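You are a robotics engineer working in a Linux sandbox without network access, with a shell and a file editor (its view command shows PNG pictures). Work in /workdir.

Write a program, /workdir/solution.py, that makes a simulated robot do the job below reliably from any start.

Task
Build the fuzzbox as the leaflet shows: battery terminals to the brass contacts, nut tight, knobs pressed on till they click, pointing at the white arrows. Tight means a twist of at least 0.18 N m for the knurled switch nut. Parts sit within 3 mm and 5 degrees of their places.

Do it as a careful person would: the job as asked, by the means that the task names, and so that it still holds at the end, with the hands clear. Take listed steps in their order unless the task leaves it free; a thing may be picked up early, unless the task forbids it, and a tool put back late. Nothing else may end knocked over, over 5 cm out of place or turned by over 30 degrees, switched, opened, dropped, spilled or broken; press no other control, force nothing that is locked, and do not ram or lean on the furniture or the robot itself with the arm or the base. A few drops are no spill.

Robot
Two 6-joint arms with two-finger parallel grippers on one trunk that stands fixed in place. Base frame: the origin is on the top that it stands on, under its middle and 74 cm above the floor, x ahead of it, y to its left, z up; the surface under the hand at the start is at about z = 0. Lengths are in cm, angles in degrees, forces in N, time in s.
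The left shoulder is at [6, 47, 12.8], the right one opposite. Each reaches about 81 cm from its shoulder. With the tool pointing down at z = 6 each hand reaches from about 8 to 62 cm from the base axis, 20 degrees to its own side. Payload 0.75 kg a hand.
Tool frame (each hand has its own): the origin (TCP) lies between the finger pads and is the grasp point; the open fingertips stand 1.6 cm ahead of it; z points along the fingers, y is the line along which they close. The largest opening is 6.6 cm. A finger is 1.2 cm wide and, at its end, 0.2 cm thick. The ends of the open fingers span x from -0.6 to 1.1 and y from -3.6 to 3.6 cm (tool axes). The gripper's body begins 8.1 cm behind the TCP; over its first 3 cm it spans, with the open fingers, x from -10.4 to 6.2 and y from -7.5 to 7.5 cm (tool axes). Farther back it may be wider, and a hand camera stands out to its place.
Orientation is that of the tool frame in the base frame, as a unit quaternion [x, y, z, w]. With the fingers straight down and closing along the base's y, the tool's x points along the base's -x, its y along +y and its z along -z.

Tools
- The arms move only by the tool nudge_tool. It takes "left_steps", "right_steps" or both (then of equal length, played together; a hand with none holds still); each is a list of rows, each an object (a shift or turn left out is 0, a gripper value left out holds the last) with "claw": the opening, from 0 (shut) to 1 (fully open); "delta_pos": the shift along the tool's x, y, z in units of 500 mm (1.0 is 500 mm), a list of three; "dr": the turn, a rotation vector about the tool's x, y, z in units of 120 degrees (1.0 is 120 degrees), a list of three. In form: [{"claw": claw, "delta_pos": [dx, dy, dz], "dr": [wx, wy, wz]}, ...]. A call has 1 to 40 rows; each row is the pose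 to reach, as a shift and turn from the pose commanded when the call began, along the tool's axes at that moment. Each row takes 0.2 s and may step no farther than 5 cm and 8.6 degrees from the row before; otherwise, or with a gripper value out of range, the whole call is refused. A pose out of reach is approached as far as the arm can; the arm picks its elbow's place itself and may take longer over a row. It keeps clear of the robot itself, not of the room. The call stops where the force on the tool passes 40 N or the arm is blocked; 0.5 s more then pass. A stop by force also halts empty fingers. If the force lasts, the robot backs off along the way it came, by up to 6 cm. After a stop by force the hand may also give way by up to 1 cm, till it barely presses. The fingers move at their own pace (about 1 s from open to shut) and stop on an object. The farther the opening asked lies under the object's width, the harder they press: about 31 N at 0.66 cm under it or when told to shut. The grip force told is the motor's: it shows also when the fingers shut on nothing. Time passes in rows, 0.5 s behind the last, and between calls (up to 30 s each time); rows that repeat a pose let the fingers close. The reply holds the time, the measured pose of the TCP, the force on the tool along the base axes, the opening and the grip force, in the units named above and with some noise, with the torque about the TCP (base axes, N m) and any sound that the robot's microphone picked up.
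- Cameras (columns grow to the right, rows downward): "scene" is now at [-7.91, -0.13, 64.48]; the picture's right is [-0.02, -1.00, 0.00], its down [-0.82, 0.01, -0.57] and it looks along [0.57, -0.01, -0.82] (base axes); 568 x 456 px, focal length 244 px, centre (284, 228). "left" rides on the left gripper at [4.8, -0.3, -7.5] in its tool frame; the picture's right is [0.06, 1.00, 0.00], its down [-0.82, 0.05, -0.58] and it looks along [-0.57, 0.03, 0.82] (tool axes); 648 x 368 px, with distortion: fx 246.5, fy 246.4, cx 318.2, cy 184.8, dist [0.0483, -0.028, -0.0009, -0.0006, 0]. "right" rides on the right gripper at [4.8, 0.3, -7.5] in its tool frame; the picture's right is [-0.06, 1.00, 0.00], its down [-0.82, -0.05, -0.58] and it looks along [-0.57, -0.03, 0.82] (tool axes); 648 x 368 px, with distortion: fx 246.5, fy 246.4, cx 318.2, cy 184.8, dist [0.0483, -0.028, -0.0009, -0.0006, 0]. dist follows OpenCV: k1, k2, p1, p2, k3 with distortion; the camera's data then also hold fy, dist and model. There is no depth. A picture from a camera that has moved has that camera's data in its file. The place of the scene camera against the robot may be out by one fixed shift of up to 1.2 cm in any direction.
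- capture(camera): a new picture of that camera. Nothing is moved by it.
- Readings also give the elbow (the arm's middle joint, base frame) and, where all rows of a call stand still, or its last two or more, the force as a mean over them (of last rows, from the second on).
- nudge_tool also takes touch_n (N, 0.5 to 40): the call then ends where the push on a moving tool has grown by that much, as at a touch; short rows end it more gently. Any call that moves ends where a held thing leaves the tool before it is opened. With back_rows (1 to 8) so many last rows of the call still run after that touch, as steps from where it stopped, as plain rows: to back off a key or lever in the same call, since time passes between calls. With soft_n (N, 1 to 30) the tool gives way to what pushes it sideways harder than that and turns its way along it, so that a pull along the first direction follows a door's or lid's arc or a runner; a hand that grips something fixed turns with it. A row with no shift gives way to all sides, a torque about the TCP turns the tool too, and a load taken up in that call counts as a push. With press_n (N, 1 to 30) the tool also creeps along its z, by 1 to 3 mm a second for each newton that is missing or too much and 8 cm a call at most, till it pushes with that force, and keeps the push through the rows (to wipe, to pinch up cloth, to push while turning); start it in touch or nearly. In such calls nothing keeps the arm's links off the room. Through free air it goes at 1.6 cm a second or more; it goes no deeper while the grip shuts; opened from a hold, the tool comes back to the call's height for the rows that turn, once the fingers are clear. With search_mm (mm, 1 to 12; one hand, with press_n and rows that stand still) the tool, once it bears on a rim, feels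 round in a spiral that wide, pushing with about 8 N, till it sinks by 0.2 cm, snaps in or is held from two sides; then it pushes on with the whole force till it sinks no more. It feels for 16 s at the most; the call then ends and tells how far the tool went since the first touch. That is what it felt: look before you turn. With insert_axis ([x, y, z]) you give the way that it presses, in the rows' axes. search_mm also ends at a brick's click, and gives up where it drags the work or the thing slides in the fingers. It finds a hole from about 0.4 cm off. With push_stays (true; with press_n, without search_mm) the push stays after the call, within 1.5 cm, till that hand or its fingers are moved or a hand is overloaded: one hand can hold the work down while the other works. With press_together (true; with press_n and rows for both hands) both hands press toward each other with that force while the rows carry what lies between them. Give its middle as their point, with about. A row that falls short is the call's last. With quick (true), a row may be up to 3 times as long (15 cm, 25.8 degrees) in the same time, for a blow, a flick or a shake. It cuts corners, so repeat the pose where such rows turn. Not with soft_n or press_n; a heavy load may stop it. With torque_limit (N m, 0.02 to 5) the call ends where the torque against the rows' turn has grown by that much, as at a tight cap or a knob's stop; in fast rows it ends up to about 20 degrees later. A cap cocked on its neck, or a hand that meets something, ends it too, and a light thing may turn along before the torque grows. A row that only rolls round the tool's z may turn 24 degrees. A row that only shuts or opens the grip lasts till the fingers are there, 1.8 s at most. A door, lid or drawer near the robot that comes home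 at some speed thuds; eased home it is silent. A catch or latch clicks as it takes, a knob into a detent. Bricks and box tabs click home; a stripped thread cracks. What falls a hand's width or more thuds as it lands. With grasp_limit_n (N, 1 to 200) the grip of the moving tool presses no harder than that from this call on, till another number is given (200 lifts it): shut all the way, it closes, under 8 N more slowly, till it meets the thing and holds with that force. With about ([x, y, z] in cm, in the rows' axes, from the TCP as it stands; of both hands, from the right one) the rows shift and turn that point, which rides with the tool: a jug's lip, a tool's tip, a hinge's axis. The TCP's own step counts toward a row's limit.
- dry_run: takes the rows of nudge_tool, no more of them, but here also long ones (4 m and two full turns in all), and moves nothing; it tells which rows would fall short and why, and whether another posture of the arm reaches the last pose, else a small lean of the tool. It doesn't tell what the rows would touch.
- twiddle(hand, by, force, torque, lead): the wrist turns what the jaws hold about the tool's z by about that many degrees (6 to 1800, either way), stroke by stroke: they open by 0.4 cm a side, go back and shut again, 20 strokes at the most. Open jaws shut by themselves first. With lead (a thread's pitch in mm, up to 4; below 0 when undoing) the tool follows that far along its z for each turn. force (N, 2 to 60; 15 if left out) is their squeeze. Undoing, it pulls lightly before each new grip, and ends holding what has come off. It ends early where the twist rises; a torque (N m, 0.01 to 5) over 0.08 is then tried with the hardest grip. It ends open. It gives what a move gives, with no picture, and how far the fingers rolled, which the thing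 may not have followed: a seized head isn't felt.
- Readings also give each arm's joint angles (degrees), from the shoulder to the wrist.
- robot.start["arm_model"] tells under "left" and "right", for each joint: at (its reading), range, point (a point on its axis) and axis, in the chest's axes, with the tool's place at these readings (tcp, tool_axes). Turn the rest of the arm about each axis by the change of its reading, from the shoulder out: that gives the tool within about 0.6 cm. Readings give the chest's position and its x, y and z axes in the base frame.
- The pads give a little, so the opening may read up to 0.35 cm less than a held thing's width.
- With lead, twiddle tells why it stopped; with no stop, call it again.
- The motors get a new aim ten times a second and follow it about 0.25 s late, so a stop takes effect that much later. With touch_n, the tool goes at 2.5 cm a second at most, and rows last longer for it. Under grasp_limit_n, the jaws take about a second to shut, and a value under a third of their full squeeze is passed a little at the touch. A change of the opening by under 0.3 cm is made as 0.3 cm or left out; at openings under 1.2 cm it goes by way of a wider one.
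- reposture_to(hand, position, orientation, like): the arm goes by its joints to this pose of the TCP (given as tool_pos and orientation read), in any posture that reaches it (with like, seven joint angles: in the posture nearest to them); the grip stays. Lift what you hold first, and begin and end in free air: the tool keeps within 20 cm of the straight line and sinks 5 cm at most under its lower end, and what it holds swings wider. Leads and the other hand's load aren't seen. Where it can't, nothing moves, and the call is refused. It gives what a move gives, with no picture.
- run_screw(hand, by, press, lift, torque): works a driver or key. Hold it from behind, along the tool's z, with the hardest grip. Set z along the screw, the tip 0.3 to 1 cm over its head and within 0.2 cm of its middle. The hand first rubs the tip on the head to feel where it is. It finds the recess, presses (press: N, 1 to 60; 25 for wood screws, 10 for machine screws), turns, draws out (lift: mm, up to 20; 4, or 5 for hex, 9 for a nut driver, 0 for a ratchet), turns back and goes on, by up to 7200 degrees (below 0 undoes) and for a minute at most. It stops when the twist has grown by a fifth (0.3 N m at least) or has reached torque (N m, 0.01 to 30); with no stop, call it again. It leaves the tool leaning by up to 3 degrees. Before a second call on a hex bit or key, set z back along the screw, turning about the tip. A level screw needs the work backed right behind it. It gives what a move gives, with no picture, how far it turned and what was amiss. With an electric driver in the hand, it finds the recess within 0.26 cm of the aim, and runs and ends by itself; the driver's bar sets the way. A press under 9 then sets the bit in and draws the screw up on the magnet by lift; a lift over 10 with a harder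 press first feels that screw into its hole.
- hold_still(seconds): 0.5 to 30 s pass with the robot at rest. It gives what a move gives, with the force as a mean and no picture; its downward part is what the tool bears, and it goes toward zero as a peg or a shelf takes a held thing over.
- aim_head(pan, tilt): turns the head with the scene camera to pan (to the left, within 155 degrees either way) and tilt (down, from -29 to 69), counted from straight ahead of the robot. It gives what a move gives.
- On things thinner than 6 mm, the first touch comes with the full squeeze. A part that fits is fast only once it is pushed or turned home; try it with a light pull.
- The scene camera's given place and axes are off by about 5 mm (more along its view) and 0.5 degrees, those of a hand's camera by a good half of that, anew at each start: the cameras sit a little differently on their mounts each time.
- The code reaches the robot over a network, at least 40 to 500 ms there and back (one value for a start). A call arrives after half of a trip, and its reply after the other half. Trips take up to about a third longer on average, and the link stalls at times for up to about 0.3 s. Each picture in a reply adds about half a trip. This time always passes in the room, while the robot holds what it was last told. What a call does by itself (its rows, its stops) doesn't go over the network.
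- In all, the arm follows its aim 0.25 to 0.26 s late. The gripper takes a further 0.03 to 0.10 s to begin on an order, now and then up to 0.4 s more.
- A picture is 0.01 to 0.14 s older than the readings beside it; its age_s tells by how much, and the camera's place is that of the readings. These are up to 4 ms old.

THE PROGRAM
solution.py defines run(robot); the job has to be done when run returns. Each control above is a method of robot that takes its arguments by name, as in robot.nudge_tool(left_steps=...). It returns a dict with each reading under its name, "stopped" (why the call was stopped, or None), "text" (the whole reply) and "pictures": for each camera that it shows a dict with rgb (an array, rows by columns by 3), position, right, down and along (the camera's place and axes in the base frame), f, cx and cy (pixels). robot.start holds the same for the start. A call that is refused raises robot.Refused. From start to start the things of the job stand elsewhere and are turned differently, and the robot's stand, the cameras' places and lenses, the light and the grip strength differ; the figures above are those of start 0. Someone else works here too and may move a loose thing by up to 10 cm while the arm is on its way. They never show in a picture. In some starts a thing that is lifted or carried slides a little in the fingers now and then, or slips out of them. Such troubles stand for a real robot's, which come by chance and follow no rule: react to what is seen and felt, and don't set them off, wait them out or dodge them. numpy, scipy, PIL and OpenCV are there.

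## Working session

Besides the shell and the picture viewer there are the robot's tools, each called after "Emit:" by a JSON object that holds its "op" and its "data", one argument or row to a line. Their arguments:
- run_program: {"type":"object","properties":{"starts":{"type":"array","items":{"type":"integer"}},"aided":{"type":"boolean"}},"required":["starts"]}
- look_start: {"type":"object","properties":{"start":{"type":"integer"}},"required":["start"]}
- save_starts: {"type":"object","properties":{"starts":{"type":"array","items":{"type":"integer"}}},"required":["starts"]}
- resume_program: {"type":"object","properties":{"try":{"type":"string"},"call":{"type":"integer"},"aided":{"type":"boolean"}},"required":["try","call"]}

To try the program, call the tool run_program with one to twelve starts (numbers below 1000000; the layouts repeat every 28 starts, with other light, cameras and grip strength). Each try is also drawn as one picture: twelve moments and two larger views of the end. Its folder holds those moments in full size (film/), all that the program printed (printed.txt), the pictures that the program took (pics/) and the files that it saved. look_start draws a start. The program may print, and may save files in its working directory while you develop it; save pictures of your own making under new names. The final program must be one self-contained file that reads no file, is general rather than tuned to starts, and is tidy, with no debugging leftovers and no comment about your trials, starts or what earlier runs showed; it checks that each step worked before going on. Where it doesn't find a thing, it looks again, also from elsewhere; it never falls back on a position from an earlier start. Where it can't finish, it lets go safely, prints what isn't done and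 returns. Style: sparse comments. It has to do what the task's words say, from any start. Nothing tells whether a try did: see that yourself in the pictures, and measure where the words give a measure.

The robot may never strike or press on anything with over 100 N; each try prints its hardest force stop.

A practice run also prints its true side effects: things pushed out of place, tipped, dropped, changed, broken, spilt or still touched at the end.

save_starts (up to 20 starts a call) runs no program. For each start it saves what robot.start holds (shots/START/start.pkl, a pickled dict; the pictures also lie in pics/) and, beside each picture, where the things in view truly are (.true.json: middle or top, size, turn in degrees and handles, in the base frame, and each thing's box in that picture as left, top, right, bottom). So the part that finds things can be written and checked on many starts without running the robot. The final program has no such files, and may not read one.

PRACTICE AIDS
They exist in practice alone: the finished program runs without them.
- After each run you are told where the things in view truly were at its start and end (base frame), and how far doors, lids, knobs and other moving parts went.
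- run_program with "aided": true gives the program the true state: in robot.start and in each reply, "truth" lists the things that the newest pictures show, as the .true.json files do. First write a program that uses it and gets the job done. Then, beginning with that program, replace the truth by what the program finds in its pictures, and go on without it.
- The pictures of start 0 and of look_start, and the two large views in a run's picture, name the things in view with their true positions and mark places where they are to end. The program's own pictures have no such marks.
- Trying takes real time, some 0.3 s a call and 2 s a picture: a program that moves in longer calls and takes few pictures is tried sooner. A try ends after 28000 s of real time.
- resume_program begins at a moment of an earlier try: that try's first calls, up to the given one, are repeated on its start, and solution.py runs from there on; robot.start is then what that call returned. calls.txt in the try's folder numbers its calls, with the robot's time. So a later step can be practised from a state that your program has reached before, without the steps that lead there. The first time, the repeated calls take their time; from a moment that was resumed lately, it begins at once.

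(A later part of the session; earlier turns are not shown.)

View /workdir/tmp/a.png

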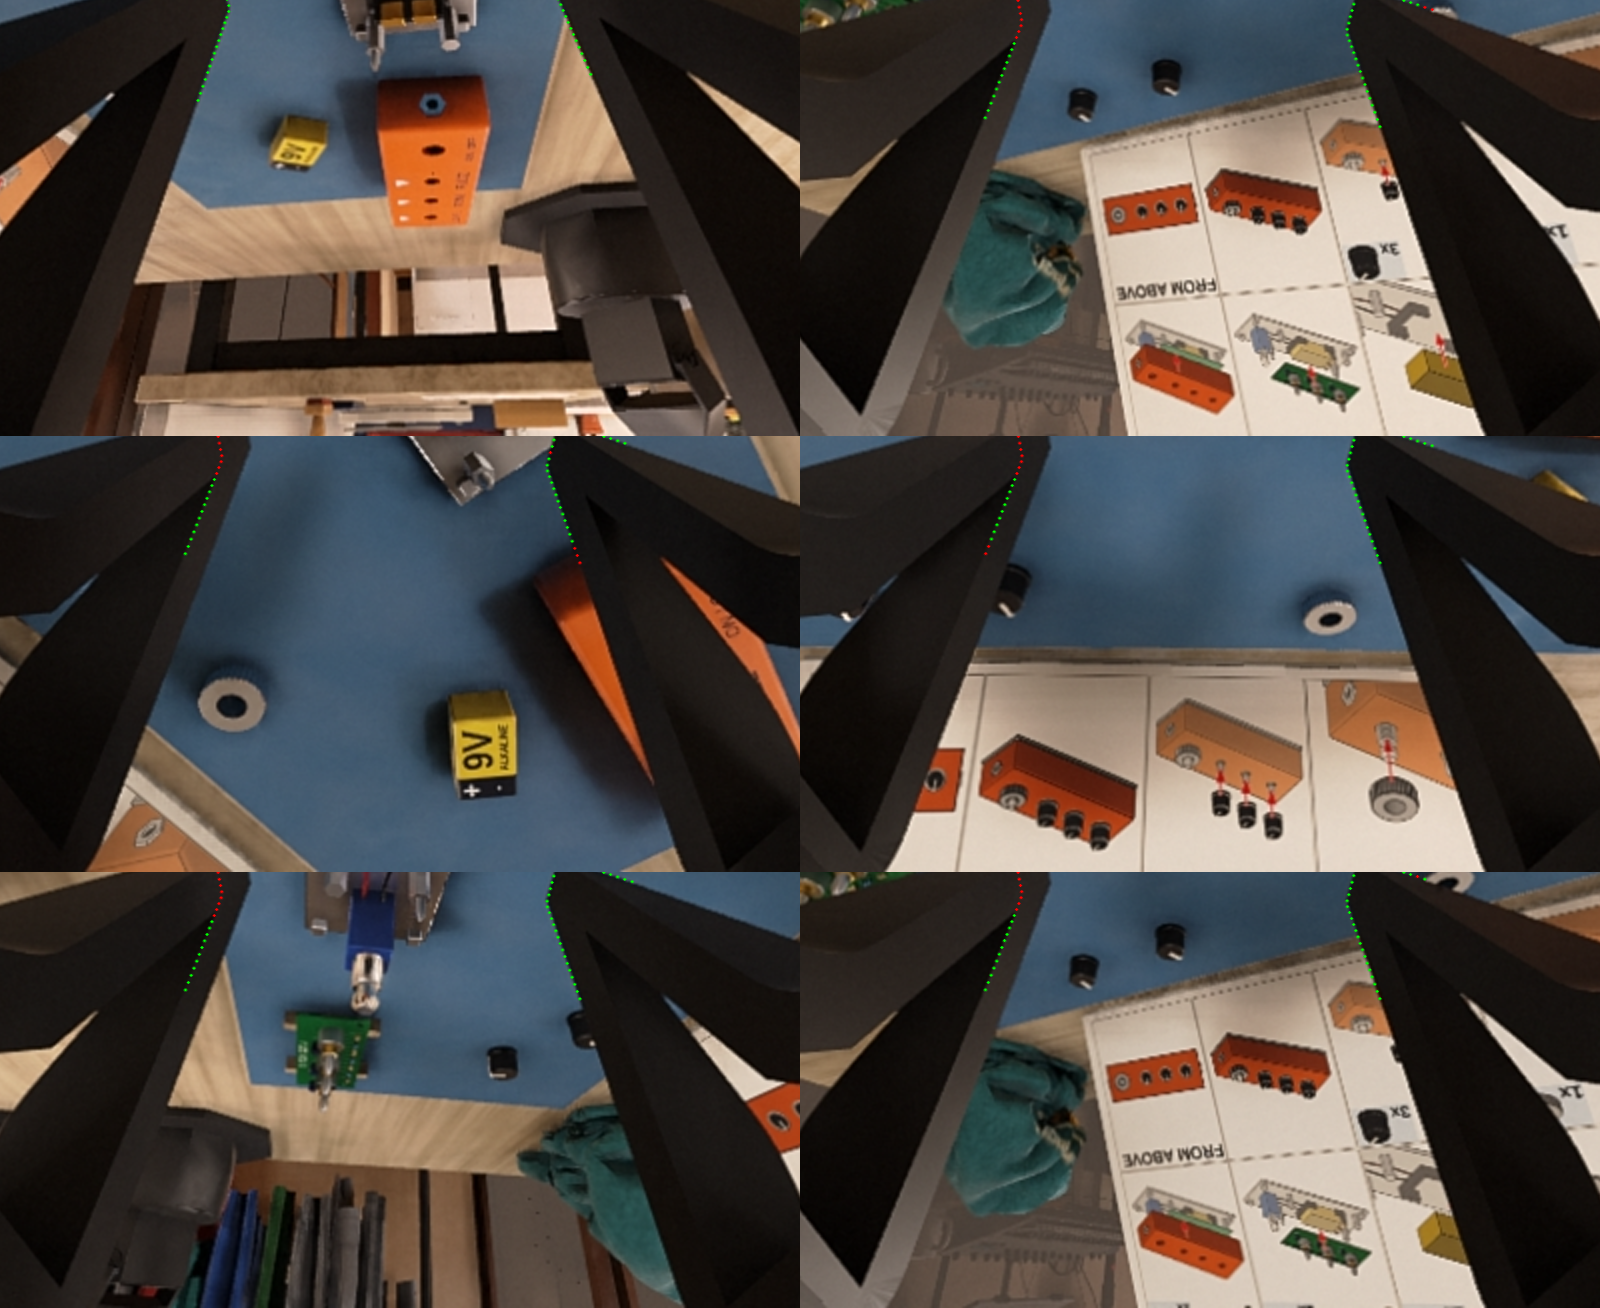

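```bash
cd /workdir && ls runs/*/log.pkl | sed 's/.*start//;s/\/.*//' | sort -n | uniq | tr '\n' ' '; echo; ls shots | wc -l; ls shots | sort -n | tr '\n' ' '; du -sh runs; df -h . | tail -1; cat dev/ed.py; cat dev/sol.py
```

```text
0 1 2 3 4 5 6 7 8 9 10 11 12 13 14 15 16 17 18 19 20 21 22 23 24 25 26 27 28 29 30 33 35 36 38 40 44 56 57 58 59 60 61 62 63 64 65 66 67 72 73 74 75 76 77 78 79 80 81 82 83 
28
0 1 2 3 4 5 6 7 8 9 10 11 12 13 14 15 16 17 18 19 20 21 22 23 24 25 26 27 8.4G	runs
/dev/vda        252G  9.9G   72G  13% /
A,J,S,B,V,P,M='src/5_arm.py','src/6_job.py','src/7_steps.py','src/4_belief.py','src/3_vision.py','src/3b_plan.py','src/2_models.py'
def sub(f,a,b,n=1):
    s=open(f).read(); assert s.count(a)>=1,(f,a); assert n==0 or s.count(a)==n,(f,a,s.count(a)); open(f,'w').write(s.replace(a,b))
def between(f,a,b,new):
    s=open(f).read(); i=s.index(a); j=s.index(b,i+1) if b else len(s); open(f,'w').write(s[:i]+new+s[j:])
"""Builds the fuzzbox: battery, circuit board, cover, switch nut and three knobs.

Lengths are in cm and angles in degrees. Parts are found by colour, then measured by fitting the
edges of small solid models to the hand cameras' pictures. One Kalman filter holds the parts' poses
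and the errors of the arms and cameras, so that every picture also calibrates the robot.
"""
from contextlib import suppress
from functools import partial
from itertools import product

import cv2
import numpy as np
from scipy.spatial import ConvexHull
from scipy.spatial.transform import Rotation

RAD = np.pi / 180


class Trouble(Exception):
    pass


# ---------------------------------------------------------------- poses

def rot(v):
    return Rotation.from_rotvec(v, degrees=True).as_matrix()


def rotvec(R):
    return Rotation.from_matrix(R).as_rotvec(degrees=True)


def pose(p=(0, 0, 0), R=np.eye(3)):
    T = np.eye(4)
    T[:3, 3], T[:3, :3] = p, R
    return T


def flat(x=0, y=0, z=0, yaw=0):
    return pose((x, y, z), rot([0, 0, yaw]))


def hand_down(p, yaw, pitch=0):
    """Tool pose with the fingers down; at yaw 0 the camera is on the robot's side."""
    return pose(p, rot([0, 0, yaw]) @ rot([0, 180 - pitch, 0]))


def raised(T, height):
    return pose((0, 0, height)) @ T


def backed(T, distance):
    """A tool pose drawn back as steeply upward as what lies between its open fingers allows."""
    return pose(distance * unit([0, 0, 1] - T[2, 1] * T[:3, 1])) @ T


def inv(T):
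    return pose(-T[:3, :3].T @ T[:3, 3], T[:3, :3].T)


def apply(T, points):
    return np.asarray(points, float) @ T[:3, :3].T + T[:3, 3]


def bump(T, step):
    return T @ pose(step[:3], rot(step[3:]))


def gap(A, B):
    """The step, in the axes of A, that bumps A to B."""
    D = inv(A) @ B
    return np.r_[D[:3, 3], rotvec(D[:3, :3])]


def adjoint(T):
    """Turns a small step of T's parent frame into the step that T makes in its own axes."""
    R, p = T[:3, :3], T[:3, 3]
    A = np.zeros((6, 6))
    A[:3, :3] = A[3:, 3:] = R.T
    A[:3, 3:] = R.T @ np.cross(p, np.eye(3)) * RAD
    return A


def heading(T):
    return np.arctan2(T[1, 0], T[0, 0]) / RAD


def tilt(T):
    return np.arccos(np.clip(T[2, 2], -1, 1)) / RAD


def wrap(angle):
    return (angle + 180) % 360 - 180


def norm(v):
    return np.linalg.norm(v, axis=-1)


def unit(v):
    return v / np.maximum(norm(v), 1e-9)[..., None]


def spread(*sigmas):
    return np.diag(np.square(sigmas, dtype=float))


# ---------------------------------------------------------------- solid models

def tone(rgb):
    """Log brightness and two log colour ratios: a colour cast only shifts them."""
    r, g, b = np.moveaxis(np.log(np.asarray(rgb, np.float32) + 12), -1, 0)
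    return np.stack([(r + g + b) / 3, r - b, g - (r + b) / 2], -1)


# typical colour, spread of brightness, spread of hue
PAINTS = {
    "any": ((128, 128, 128), 9, 9),
    "mat": ((72, 105, 138), .3, .08),
    "wood": ((190, 160, 120), .35, .1),
    "plate": ((150, 138, 132), .6, .08),
    "black": ((33, 31, 32), .35, .2),
    "blue": ((30, 42, 110), .4, .15),
    "brass": ((160, 115, 40), .6, .15),
    "steel": ((130, 125, 122), 1.2, .2),
    "tin": ((140, 125, 112), .5, .1),
    "mirror": ((128, 128, 128), 9, 9),
    "knurl": ((128, 128, 128), 9, 9),
    "green": ((25, 78, 35), .35, .15),
    "orange": ((235, 115, 40), .3, .15),
    "yellow": ((225, 200, 55), .35, .15),
    "white": ((235, 230, 225), .2, .08),
    "finger": ((40, 36, 35), .35, 2),
    "light": ((140, 140, 140), .4, 2),
}
PAINT = {name: i for i, name in enumerate(PAINTS)}
SHINY = [PAINT["mirror"], PAINT["knurl"]]
TONE = tone([colour for colour, _, _ in PAINTS.values()])
TONE_VAR = np.square([(light, hue, .7 * hue) for _, light, hue in PAINTS.values()])


def line_points(ends):
    points, tangents = [], []
    for a, b in ends:
        n = int(norm(b - a) / .16 + .513) + 1
        points.append(a + (b - a) * ((np.arange(n) + .5) / n)[:, None])
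        tangents.append(np.tile(unit(b - a), (n, 1)))
    return np.vstack(points), np.vstack(tangents)


class Solid:
    """A convex body between two level polygons, both given anticlockwise; edges: how far they count in a fit."""

    def __init__(self, paint, low, high, edges=True):
        self.paint, self.edges = PAINT[paint], edges
        self.low, self.high = low, high = np.array(low, float), np.array(high, float)
        self.z = low[0, 2], high[0, 2]
        self.thin = self.z[1] - self.z[0] < .05
        sides = unit(np.cross(np.roll(low, -1, 0) - low, high - low))
        self.normals = np.vstack([sides, [0, 0, 1], [0, 0, -1]])
        self.offsets = np.r_[(sides * low).sum(1), self.z[1], -self.z[0]]
        self.points, self.tangents = self.rims()

    def rims(self):
        ends = list(zip(self.high, np.roll(self.high, -1, 0)))
        if not self.thin:
            ends += [*zip(self.low, np.roll(self.low, -1, 0)), *zip(self.low, self.high)]
        return line_points(ends)

    def outline(self, eye):
        return self.points, self.tangents


class Cone(Solid):
    def __init__(self, paint, x, y, r0, r1, z0, z1, edges=True):
        self.axis, self.radii = np.array([x, y], float), (r0, r1)
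        angles = np.linspace(0, 2 * np.pi, 24 if r0 > .6 else 14, endpoint=False)
        grow = 2 / (1 + np.cos(angles[1] / 2))
        super().__init__(paint, self.ring(grow * r0, z0, angles), self.ring(grow * r1, z1, angles), edges)

    def ring(self, r, z, angles):
        return np.c_[self.axis + r * np.c_[np.cos(angles), np.sin(angles)], np.full(len(angles), z)]

    def rims(self):
        points, tangents = [], []
        for r, z in list(zip(self.radii, self.z))[int(self.thin):]:
            angles = np.linspace(0, 2 * np.pi, int(r * 41.3) + 6, endpoint=False)
            points.append(self.ring(r, z, angles))
            tangents.append(np.c_[-np.sin(angles), np.cos(angles), 0 * angles])
        return np.vstack(points), np.vstack(tangents)

    def outline(self, eye):
        if self.thin:
            return self.points, self.tangents
        (r0, r1), (z0, z1), away = self.radii, self.z, eye[:2] - self.axis
        cosine = (r0 + (r1 - r0) * (eye[2] - z0) / (z1 - z0)) / max(norm(away), 1e-6)
        angles = np.arctan2(away[1], away[0]) + np.array([1, -1]) * np.arccos(np.clip(cosine, -1, 1))
        points, tangents = line_points(zip(self.ring(r0, z0, angles), self.ring(r1, z1, angles)))
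        return np.vstack([self.points, points]), np.vstack([self.tangents, tangents])


class Hole(Cone):
    """A hole in a level face, of which only the near rim shows sharply."""

    def __init__(self, x, radius, z):
        super().__init__("mirror", x, 0, radius, radius, z, z + .005)

    def outline(self, eye):
        near = (self.points[:, :2] - self.axis) @ (eye[:2] - self.axis) > 0
        return self.points[near], self.tangents[near]


def oblong(x0, x1, y0, y1, z):
    (x0, x1), (y0, y1) = sorted((x0, x1)), sorted((y0, y1))
    return [(x0, y0, z), (x1, y0, z), (x1, y1, z), (x0, y1, z)]


def box(paint, x0, x1, y0, y1, z0, z1, edges=True):
    return Solid(paint, oblong(x0, x1, y0, y1, z0), oblong(x0, x1, y0, y1, z1), edges)


def decal(paint, corners, z):
    return Solid(paint, [(x, y, z) for x, y in corners], [(x, y, z + .005) for x, y in corners])


# Each part has its origin under its middle. On the base, +x is the switch's end and +y the arrows' side.
PLATE_TOP, POST_TOP, PIN_TOP, BUTTON_TOP, COVER_HEIGHT = .3, 2.12, 3.12, 5.63, 3.4
SHAFTS, SWITCH = (-5.6, -2.2, 1.2), 5.6
BOARD_X, BATTERY_X = -1.9, -2.5
THREAD, PITCH = .58, .1
MAT_Z = 1.1


def base_model():
    model = [box("mat", -8, 8, -2.9, 2.9, 0, PLATE_TOP - .02, edges=False),
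             box("plate", -8, 8, -2.9, 2.9, PLATE_TOP - .02, PLATE_TOP),
             box("blue", SWITCH - .87, SWITCH + .87, -.87, .87, PLATE_TOP, 3.375),
             Cone("steel", SWITCH, 0, .6, .6, 3.375, 4.65),
             Cone("steel", SWITCH, 0, .4, .4, 4.65, 5.15),
             Cone("steel", SWITCH, 0, .5, .5, 5.15, BUTTON_TOP - .12),
             Cone("steel", SWITCH, 0, .5, .35, BUTTON_TOP - .12, BUTTON_TOP),
             box("black", .03, .3, -1.67, 1.67, PLATE_TOP, 1.11),
             box("black", -5.28, -5, -1.41, 1.41, PLATE_TOP, 1.59)]
    for side in (1, -1):
        model += [box("black", -1.06, .3, side * 1.41, side * 1.67, PLATE_TOP, 1.11),
                  box("black", -5.28, -3.91, side * 1.41, side * 1.67, PLATE_TOP, 1.11),
                  box("brass", -5.45, -5.01, side * .17, side * 1.1, .69, 2)]
        for end in (1, -1):
            model += [Cone("any", BOARD_X + end * 4.9, side * 1.6, .42, .42, PLATE_TOP, POST_TOP, edges=False),
                      box("any", end * 7.1, end * 7.7, side * 2, side * 2.6, PLATE_TOP, .8, edges=False)]
        model.append(Cone("any", BOARD_X + side * 4.9, 1.6, .22, .15, POST_TOP, PIN_TOP, edges=False))
    return model


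def battery_model():
    return [box("yellow", -2.05, 2.4, -1.3, 1.3, 0, 1.67),
            Solid("yellow", oblong(-2.05, 2.4, -1.3, 1.3, 1.67), oblong(-1.97, 2.32, -1.22, 1.22, 1.75)),
            box("black", -1.97, -.68, -1.24, 1.24, 1.75, 1.755),
            box("any", -2.4, -2.05, -1, 1, .45, 1.3, edges=False),
            box("any", -.5, 2.05, -1.05, 1.05, 1.75, 1.755, edges=False)]


def board_model():
    model = [box("green", -5.5, 5.5, -2.2, 2.2, 0, .16)]
    for x in np.subtract(SHAFTS, BOARD_X):
        model += [Cone("any", x, 0, .8, .8, .16, 1.14, edges=False),
                  Cone("tin", x, 0, .8, .8, 1.14, 1.17),
                  Cone("brass", x, 0, .4, .4, 1.17, 1.67),
                  Cone("steel", x, 0, .29, .29, 1.67, 2.55),
                  Cone("steel", x, 0, .29, .15, 2.55, 2.9)]
    return model + [Cone("any", x, -.85, .3, .3, .16, 1, edges=False) for x in (-2, 1.45, 4.7)]


def cover_model():
    top, shoulder = COVER_HEIGHT, COVER_HEIGHT - .21
    model = [box("orange", -7.97, 7.97, -2.87, 2.87, 0, shoulder, edges=.12),
             Solid("orange", oblong(-7.97, 7.97, -2.87, 2.87, shoulder), oblong(-7.76, 7.76, -2.66, 2.66, top), edges=.12),
             Hole(SWITCH, .64, top)]
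    for x in SHAFTS:
        model += [Hole(x, .49, top), decal("white", [(x, 1.205), (x + .475, 2.262), (x - .475, 2.262)], top)]
    return model


def nut_model():
    return [Cone("knurl", 0, 0, 1.32, 1.32, .26, 1.19, edges=False),
            Cone("mirror", 0, 0, .93, .93, 0, .25, edges=False),
            Cone("mirror", 0, 0, 1.33, 1.33, 1.19, 1.2), Cone("any", 0, 0, .645, .645, 1.2, 1.205),
            Cone("mirror", 0, 0, 1.33, 1.33, .25, .26), Cone("any", 0, 0, .645, .645, -.005, 0)]


def knob_model():
    return [Cone("black", 0, 0, 1, .89, 0, 1.7), box("white", -.115, .115, 0, .92, 1.7, 1.71),
            Solid("white", oblong(-.115, .115, .8, .985, .4), oblong(-.115, .115, .8, .92, 1.7), edges=False)]


def finger_section(side, opening, z):
    """Corners of a finger's cross section at height z of the tool frame."""
    x0, x1, y0, y1 = np.array([-.127, .866, -.025, .1]) + (1.7 - z) * np.array([-.362, .224, .102, .39])
    return oblong(x0, x1, side * (opening / 2 + y0), side * (opening / 2 + y1), z)


def fingers_model(opening):
    model = [box("light", -90, 90, -90, 90, 30, 31, edges=False)]
    for side in (1, -1):
        model += [Solid("finger", finger_section(side, opening, -1.4), finger_section(side, opening, 1.7)),
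                  box("any", -3, 4, side * (opening / 2 - .2), side * (opening / 2 + 3), -5, -1.3, edges=False)]
    return model


def cast(scene, eye, rays):
    """Distance to, and paint of, the first solid along each ray."""
    nearest, paint = np.full(len(rays), np.inf), np.zeros(len(rays), int)
    for model, T in scene:
        origin, directions = apply(inv(T), eye), (rays @ T[:3, :3]).T
        for solid in model:
            slope = solid.normals @ directions
            t = (solid.offsets - solid.normals @ origin)[:, None] / np.where(abs(slope) < 1e-9, 1e-9, slope)
            enter, leave = np.where(slope < 0, t, -np.inf).max(0), np.where(slope < 0, np.inf, t).min(0)
            hit = (enter < leave) & (enter > 0) & (enter < nearest)
            nearest[hit], paint[hit] = enter[hit], solid.paint
    return nearest, paint


# ---------------------------------------------------------------- pictures

def sample(image, uv):
    grid = uv.astype(np.float32).reshape(len(uv), -1, 2)
    values = cv2.remap(image, grid[..., 0], grid[..., 1], cv2.INTER_LINEAR, borderMode=cv2.BORDER_REPLICATE)
    return values.reshape(*uv.shape[:-1], -1)


def fill_hull(mask, uv):
    cv2.fillConvexPoly(mask, cv2.convexHull(np.round(uv).astype(np.int32)), 1)


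def camera_pose(picture):
    axes = np.array([picture["right"], picture["down"], picture["along"]]).T
    return pose(picture["position"], Rotation.from_matrix(axes).as_matrix())


class View:
    def __init__(self, picture):
        self.image = picture["rgb"].astype(np.float32)
        self.tone = tone(cv2.GaussianBlur(self.image, (0, 0), .7))
        self.focal = np.array([picture["f"], picture.get("fy", picture["f"])])
        self.centre = np.array([picture["cx"], picture["cy"]])
        self.distortion = np.array(picture.get("dist", np.zeros(5)), float)
        self.T = camera_pose(picture)
        self.free = np.ones(self.image.shape[:2], bool)

    def pixels(self, points):
        u, v = np.moveaxis(points[..., :2] / np.maximum(points[..., 2:], .3), -1, 0)
        k1, k2, p1, p2, k3 = self.distortion
        r2 = np.minimum(u * u + v * v, 3)
        radial = 1 + r2 * (k1 + r2 * (k2 + r2 * k3))
        return self.centre + self.focal * np.stack([u * radial + 2 * p1 * u * v + p2 * (r2 + 2 * u * u),
                                                    v * radial + 2 * p2 * u * v + p1 * (r2 + 2 * v * v)], -1)

    def project(self, points):
        return self.pixels(apply(inv(self.T), points))

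    def rays(self, uv):
        K = np.array([[self.focal[0], 0, self.centre[0]], [0, self.focal[1], self.centre[1]], [0, 0, 1]])
        xy = cv2.undistortPoints(np.array(uv, float).reshape(-1, 1, 2), K, self.distortion).reshape(-1, 2)
        return np.c_[xy, np.ones(len(xy))] @ self.T[:3, :3].T

    def on_level(self, uv, z):
        rays = self.rays(uv)
        return self.T[:3, 3] + rays * (z - self.T[2, 3]) / np.minimum(rays[:, 2:], -1e-3)
< truncated lines 379-1679 >
....hand_for(part, part.entry)
        above = next(self.safe_levels(arm, low, low))
        if not part.long:
            return above
        shifts = [pose(self.base.T[:3, :3] @ (x, y, 0)) @ above for x in (-2, 2, 0) for y in (7, -7)]
        return min(shifts, key=lambda T: norm(T[:3, 3] - arm.pivots[0]) + 100 * (T[0, 3] < 18 or not arm.reaches(T)))

    def bring(self, part):
        arm = part.parent
        self.travel(arm, self.lookout(part))
        if not self.locate_pedal(self.check_hold(part)):
            self.find_pedal(arm.twin)
            self.travel(arm, self.lookout(part))
            if not self.locate_pedal(self.check_hold(part)):
                raise Trouble("the pedal is not in sight")
        low = self.hand_for(part, part.entry)
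        arm.move(next(self.safe_levels(arm, low, low)))

    def sink(self, part, floor):
        """Takes a held part down in short steps, till it bears on something."""
        arm, height = part.parent, self.offset(part)[2]
        while height > floor:
            height = max(floor, height - .5)
            arm.move(self.hand_for(part, height), touching=True, pushes=(0, 0))
            if arm.force[2] > 8 or self.offset(part)[2] > height + .4:
                return

    def lower(self, part):
        """Sets a held part on its seat, rubbing it to and fro where it catches; tells whether it got there."""
        arm, floor = part.parent, .55 if part in self.knobs else -.6
        arm.reach(self.hand_for(part, part.entry + .45), across=.08, along=.25)
        self.sink(part, floor)
        for side, y in (-1, 0), (1, .18), (-1, -.18), (1, .36), (-1, -.36):
            height = self.offset(part)[2]
            if height < part.slack - .1:
                break
            hand = self.hand_for(part, height - .1)
            sweep = [pose(self.base.T[:3, :3] @ (side * x, y, 0)) @ hand for x in (0, .15, .3, .15, 0, -.15, -.3, -.15, 0)]
            arm.move(*sweep, touching=True)
            if self.offset(part)[2] < height - .15:
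                self.sink(part, floor)
        if part in self.knobs and arm.clicked:
            return True
        self.may_have_shifted()
        self.track_pedal(self.check_hold(part))
        miss = self.offset(part)
        return miss[2] < part.slack and norm(miss[3:5]) < (6 if part.round else 3.5)

    def insert(self, part):
        arm = part.parent
        arm.move(self.hand_for(part, part.entry + 1), sinking=True)
        for _ in range(3):
            view = self.check_hold(part)
            if not self.track_pedal(view) and self.cover.mounted and not self.locate_pedal(view):
                raise Trouble("the pedal is not in sight")
            if self.lower(part):
                return
            arm.move(raised(arm.T, part.entry + .9 - self.offset(part)[2]))
        raise Trouble(f"the {part.name} doesn't go in")

    def let_go(self, part):
        """Leaves a part on the pedal and takes the hand up."""
        arm, local = part.parent, inv(self.base.T) @ part.T
        arm.grip(part.hold.opening)
        part.put(local, spread(.1, .1, .15, 2, 2, 2), self.base)
        part.mounted |= part in self.knobs and arm.clicked
        arm.move(raised(arm.T, 3.5))
        self.may_have_shifted(.05)
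        return arm.look()

    def confirm(self, view, part):
        """Checks that a part sits in its place, and takes it as a piece of the pedal from then on."""
        self.track_pedal(view)
        if not self.track(view, part):
            part.lose()
            part.upset = True
            raise Trouble(f"the {part.name} is not on the pedal")
        miss, (height, slant) = self.offset(part), (.6, 8) if part.round else (part.slack + .15, 4)
        if norm(miss[:2]) > .4 or miss[2] > height or norm(miss[3:5]) > slant:
            raise Trouble(f"the {part.name} sits askew")
        if part.long:
            self.may_have_shifted()
            part.put(part.seat, spread(.03, .03, .03, .15, .1, .2), self.base)
        part.mounted = part not in self.knobs
        self.track_pedal(view)

    def present(self, part):
        """Brings a part, from wherever it is, down onto its seat."""
        self.fetch(part)
        if part is self.nut:
            part.seat = part.seat @ flat(yaw=-part.parent.wrist_roll(self.hand_for(part, 0)))
        self.bring(part)
        self.insert(part)

    def mount(self, part):
        self.present(part)
        self.confirm(self.let_go(part), part)

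    def press_with_tips(self, arm, part):
        """Pushes a part onto its seat with shut fingertips, ever harder, up to about 30 N or till it clicks."""
        tips = pose(apply(self.base.T @ part.seat, (0, 0, part.size[2])), arm.T[:3, :3]) @ pose((-.37, 0, -1.7))
        arm.move(raised(tips, 1.7), opening=0)
        arm.reach(raised(tips, .9))
        arm.clicked = False
        for push in (1.4, 2, 2.6, 3.1):
            if not arm.pulse(tips, push) or arm.clicked:
                break
        missed = arm.T[2, 3] < tips[2, 3] - .5
        arm.move(raised(tips, 3.5), opening=part.hold.opening)
        if missed:
            raise Trouble(f"the fingertips miss the {part.name}")
        return arm.look()

    def press_battery(self):
        """The battery sits tight between its contacts and the tray's end, and has to be pushed down."""
        top = apply(self.battery.T, (0, 0, self.battery.size[2]))
        arm = self.busy or self.nearer_arm(top)
        if not self.locate_pedal(self.look_at(arm, top, 6, heading(arm.T) - 180)):
            self.find_pedal(arm)
        view = self.press_with_tips(arm, self.battery)
        self.battery.put(self.battery.seat, spread(.1, .1, .3, 2, 2, 2), self.base)
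        if not (self.locate_pedal(view) and self.track(view, self.battery)) or self.offset(self.battery)[2] > .4:
            raise Trouble("the battery is not down in its tray")

    # ---- the nut

    def steady(self, arm):
        """Sets shut fingertips on the far end of the cover, so that the pedal can't spin."""
        if not self.locate_pedal(self.look_at(arm, apply(self.base.T, (-3, 0, DECK)), 8, heading(self.base.T))):
            self.find_pedal(arm)
        tips = self.base.T @ hand_down((-7, -1.3, DECK), -8, 55) @ pose((-.87, 0, -1.7))
        arm.move(raised(tips, 3), opening=0)
        arm.reach(raised(tips, .8))
        self.hold_down(arm, tips)
        if abs(arm.T[2, 3] - tips[2, 3]) > .5:
            raise Trouble("the hand misses the cover")
        self.busy = None

    def hold_down(self, arm, tips):
        arm.move(raised(tips, -.2), touching=True, pushes=(0, .5, 1, 1.5))

    def switch(self):
        return apply(self.base.T, (SWITCH, 0, DECK))

    def round_nut(self, arm, roll, height, inset=0.):
        """The hand's pose round the switch, with the fingertips this high above the cover."""
        return hand_down(self.switch() + (0, 0, height + 1.7), arm.outward(self.switch()) + roll) @ pose((-inset, 0, 0))

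    def regrip_nut(self, arm, inset):
        """Winds the wrist back and grips the nut, this far from the wrist's axis toward the middle of the pads."""
        arm.grip(NUT_GAP)
        arm.roll(arm.wrist_roll(arm.T) - STROKE / 2)
        if arm.adrift:
            arm.resync()
        if not self.locate_pedal(arm.look()):
            raise Trouble("the pedal is not in sight")
        height = .45 + .7 * max(0, THREAD - PITCH * self.turned / 360)
        arm.reach(self.round_nut(arm, STROKE / 2, height, inset), across=.13, along=.2)
        arm.grip(0)
        self.check_nut(arm)

    def check_nut(self, arm):
        if abs(arm.opening - 2.6) > .22:
            raise Trouble("the nut is not between the fingers")

    def run_down(self, arm):
        """Turns the nut stroke by stroke, till it meets resistance."""
        for _ in range(15):
            self.regrip_nut(arm, .1)
            far_to_go = self.turned + 2 * STROKE < 360 * THREAD / PITCH
            if self.turned < 3 * STROKE:
                arm.move(raised(arm.T, -.15), touching=True)
            stopped = arm.roll(STROKE, 20 if far_to_go else 10, torque_limit=.14)
            self.check_nut(arm)
            self.turned += STROKE / 2 - arm.wrist_roll(arm.T)
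            if stopped:
                return
        raise Trouble("the nut doesn't take the thread")

    def snug_up(self, arm):
        """Turns the nut by a few degrees at a time; tells whether it got tight."""
        self.regrip_nut(arm, .25)
        twists = [0]
        while min(twists[-2:]) < TIGHT and arm.wrist_roll(arm.T) > STROKE / 2 - 70:
            arm.roll(8 if twists[-1] < .12 else 4 if twists[-1] < TIGHT else 2)
            self.check_nut(arm)
            twists.append(arm.twist)
        return min(twists[-2:]) >= TIGHT

    def tighten(self):
        arm = self.nearer_arm(self.switch())
        self.steady(arm.twin)
        self.travel(arm, self.round_nut(arm, 0, 2.6), opening=NUT_GAP)
        self.may_have_shifted()
        if not self.locate_pedal(arm.look()):
            raise Trouble("the pedal is not in sight")
        arm.reach(self.round_nut(arm, 0, 1))
        for _ in range(4):
            self.run_down(arm)
            self.hold_down(arm.twin, arm.twin.T)
            if self.snug_up(arm):
                break
        else:
            raise Trouble("the nut doesn't get tight")
        self.empty(arm)
        self.empty(arm.twin)
        self.park(arm.twin)
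        self.nut.put(flat(SWITCH, 0, DECK), spread(.03, .03, .3, .3, .3, 1), self.base)
        view = self.look_at(arm, self.switch(), 8, 0)
        if self.locate_pedal(view) and self.track(view, self.nut) and self.nut.relative[2, 3] > DECK + .65:
            raise Trouble("the nut binds before it is down")

    # ---- the knobs

    def press_in_grip(self, knob):
        """Pushes a knob down ever harder, keeping it pointed at its arrow, till it clicks or slides in the grip."""
        arm, push = knob.parent, 0
        start, shaft, height, held = arm.T, pose(knob.T[:3, 3]), self.offset(knob)[2], knob.relative[2, 3]
        for _ in range(14):
            if arm.clicked or push > 3 or knob.relative[2, 3] < held - .2:
                return
            askew = self.offset(knob)[5]
            turn = wrap(heading(arm.T) - heading(start)) - askew * (abs(askew) > .6)
            hand = shaft @ flat(yaw=turn) @ inv(shaft) @ start
            if abs(askew) < 1.3:
                push += .6
                arm.pulse(raised(hand, -height), push)
            else:
                arm.move(raised(hand, -height * (push > 0)), touching=True)
            if not arm.clicked:
                self.track_pedal(self.check_hold(knob))

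    def regrip_knob(self, knob):
        plan = self.plan_grasp(knob)
        if not plan:
            raise Trouble("no way to take the knob")
        self.take(knob, *plan)

    def press_on(self, knob):
        if knob.mounted:
            return
        if knob.parent is self.base and self.at_seat(knob):
            self.regrip_knob(knob)
        else:
            self.present(knob)
        arm = knob.parent
        self.press_in_grip(knob)
        view = self.let_go(knob)
        if not arm.clicked:
            self.confirm(view, knob)
            view = self.press_with_tips(arm, knob)
        knob.mounted = True
        self.track_pedal(view)
        self.track(view, knob)

    def sees_pointer(self, view, knob):
        knob.loosen(spread(.05, .05, .05, .5, .5, 4))
        return self.track(view, knob, 16, .36) and pointer_slant(view, knob.T) is not None

    def turn_knob(self, knob):
        """Turns a knob on its shaft, in small steps, till its line meets the arrow."""
        self.regrip_knob(knob)
        arm, way = knob.parent, np.sign(self.offset(knob)[5])
        for _ in range(12):
            view = arm.look()
            if not (self.sees_pointer(view, knob) and self.locate_pedal(view)) or way * self.offset(knob)[5] < .6:
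                break
            arm.roll(way * np.clip(abs(self.offset(knob)[5]), 1.5, 6))
        self.let_go(knob)

    def point_knobs(self):
        """Looks where the knobs point, and turns those that miss their arrows."""
        unchecked = set(self.knobs)
        for look, yaw in enumerate((0, 25, -25) * 3):
            middle = apply(self.base.T, (SHAFTS[1], 0, DECK + 1.8))
            view = self.look_at(self.busy or self.nearer_arm(middle), middle, 4, heading(self.base.T) + 90 + yaw)
            seen = [knob for knob in self.knobs
                    if knob in unchecked and self.locate_pedal(view) and self.sees_pointer(view, knob)]
            for knob in seen:
                if abs(self.offset(knob)[5]) < 2 + look / 6:
                    unchecked.remove(knob)
                else:
                    self.turn_knob(knob)
            if not unchecked:
                return
        raise Trouble("a knob doesn't point at its arrow")

    # ---- the whole

    def empty(self, arm):
        part = self.held_by(arm)
        if part:
            arm.read(self.robot.hold_still(seconds=1))
        if part and arm.opening < part.hold.least:
            part.lose()
            part.upset = True
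        elif part and self.at_seat(part):
            self.let_go(part)
        elif part:
            self.put_down(part)
        elif self.clearance(arm.T, arm.opening) < .5:
            if arm.opening > .5:
                arm.grip(min(FULLY_OPEN, arm.opening + 1.4))
            arm.move(backed(arm.T, 3))

    def clear_hands(self):
        """Empties the hands and takes them away."""
        for step, arm in product((self.empty, self.park), self.arms):
            for _ in range(3):
                with suppress(Trouble, self.robot.Refused):
                    step(arm)
                    break

    def attempt(self, step, *parts):
        for self.setbacks in range(TRIES):
            try:
                return step(*parts)
            except (Trouble, self.robot.Refused, np.linalg.LinAlgError):
                if self.setbacks == TRIES - 1:
                    raise
                self.clear_hands()

    def steps(self):
        return [("finding the pedal's base", self.calibrate),
                ("setting the battery in", self.mount, self.battery),
                ("pressing the battery down", self.press_battery),
                ("fitting the circuit board", self.mount, self.board),
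                ("fitting the cover", self.mount, self.cover),
                ("setting the nut on", self.mount, self.nut),
                ("tightening the nut", self.tighten),
                *[(f"pressing knob {i} on", self.press_on, knob) for i, knob in enumerate(self.knobs, 1)],
                ("pointing the knobs at the arrows", self.point_knobs)]


def run(robot):
    job = Job(robot)
    steps = job.steps()
    try:
        while steps:
            job.attempt(*steps[0][1:])
            steps.pop(0)
    except Exception as error:
        print(f"Stopped: {error}. Not done: {', '.join(step[0] for step in steps)}.")
    job.clear_hands()
```

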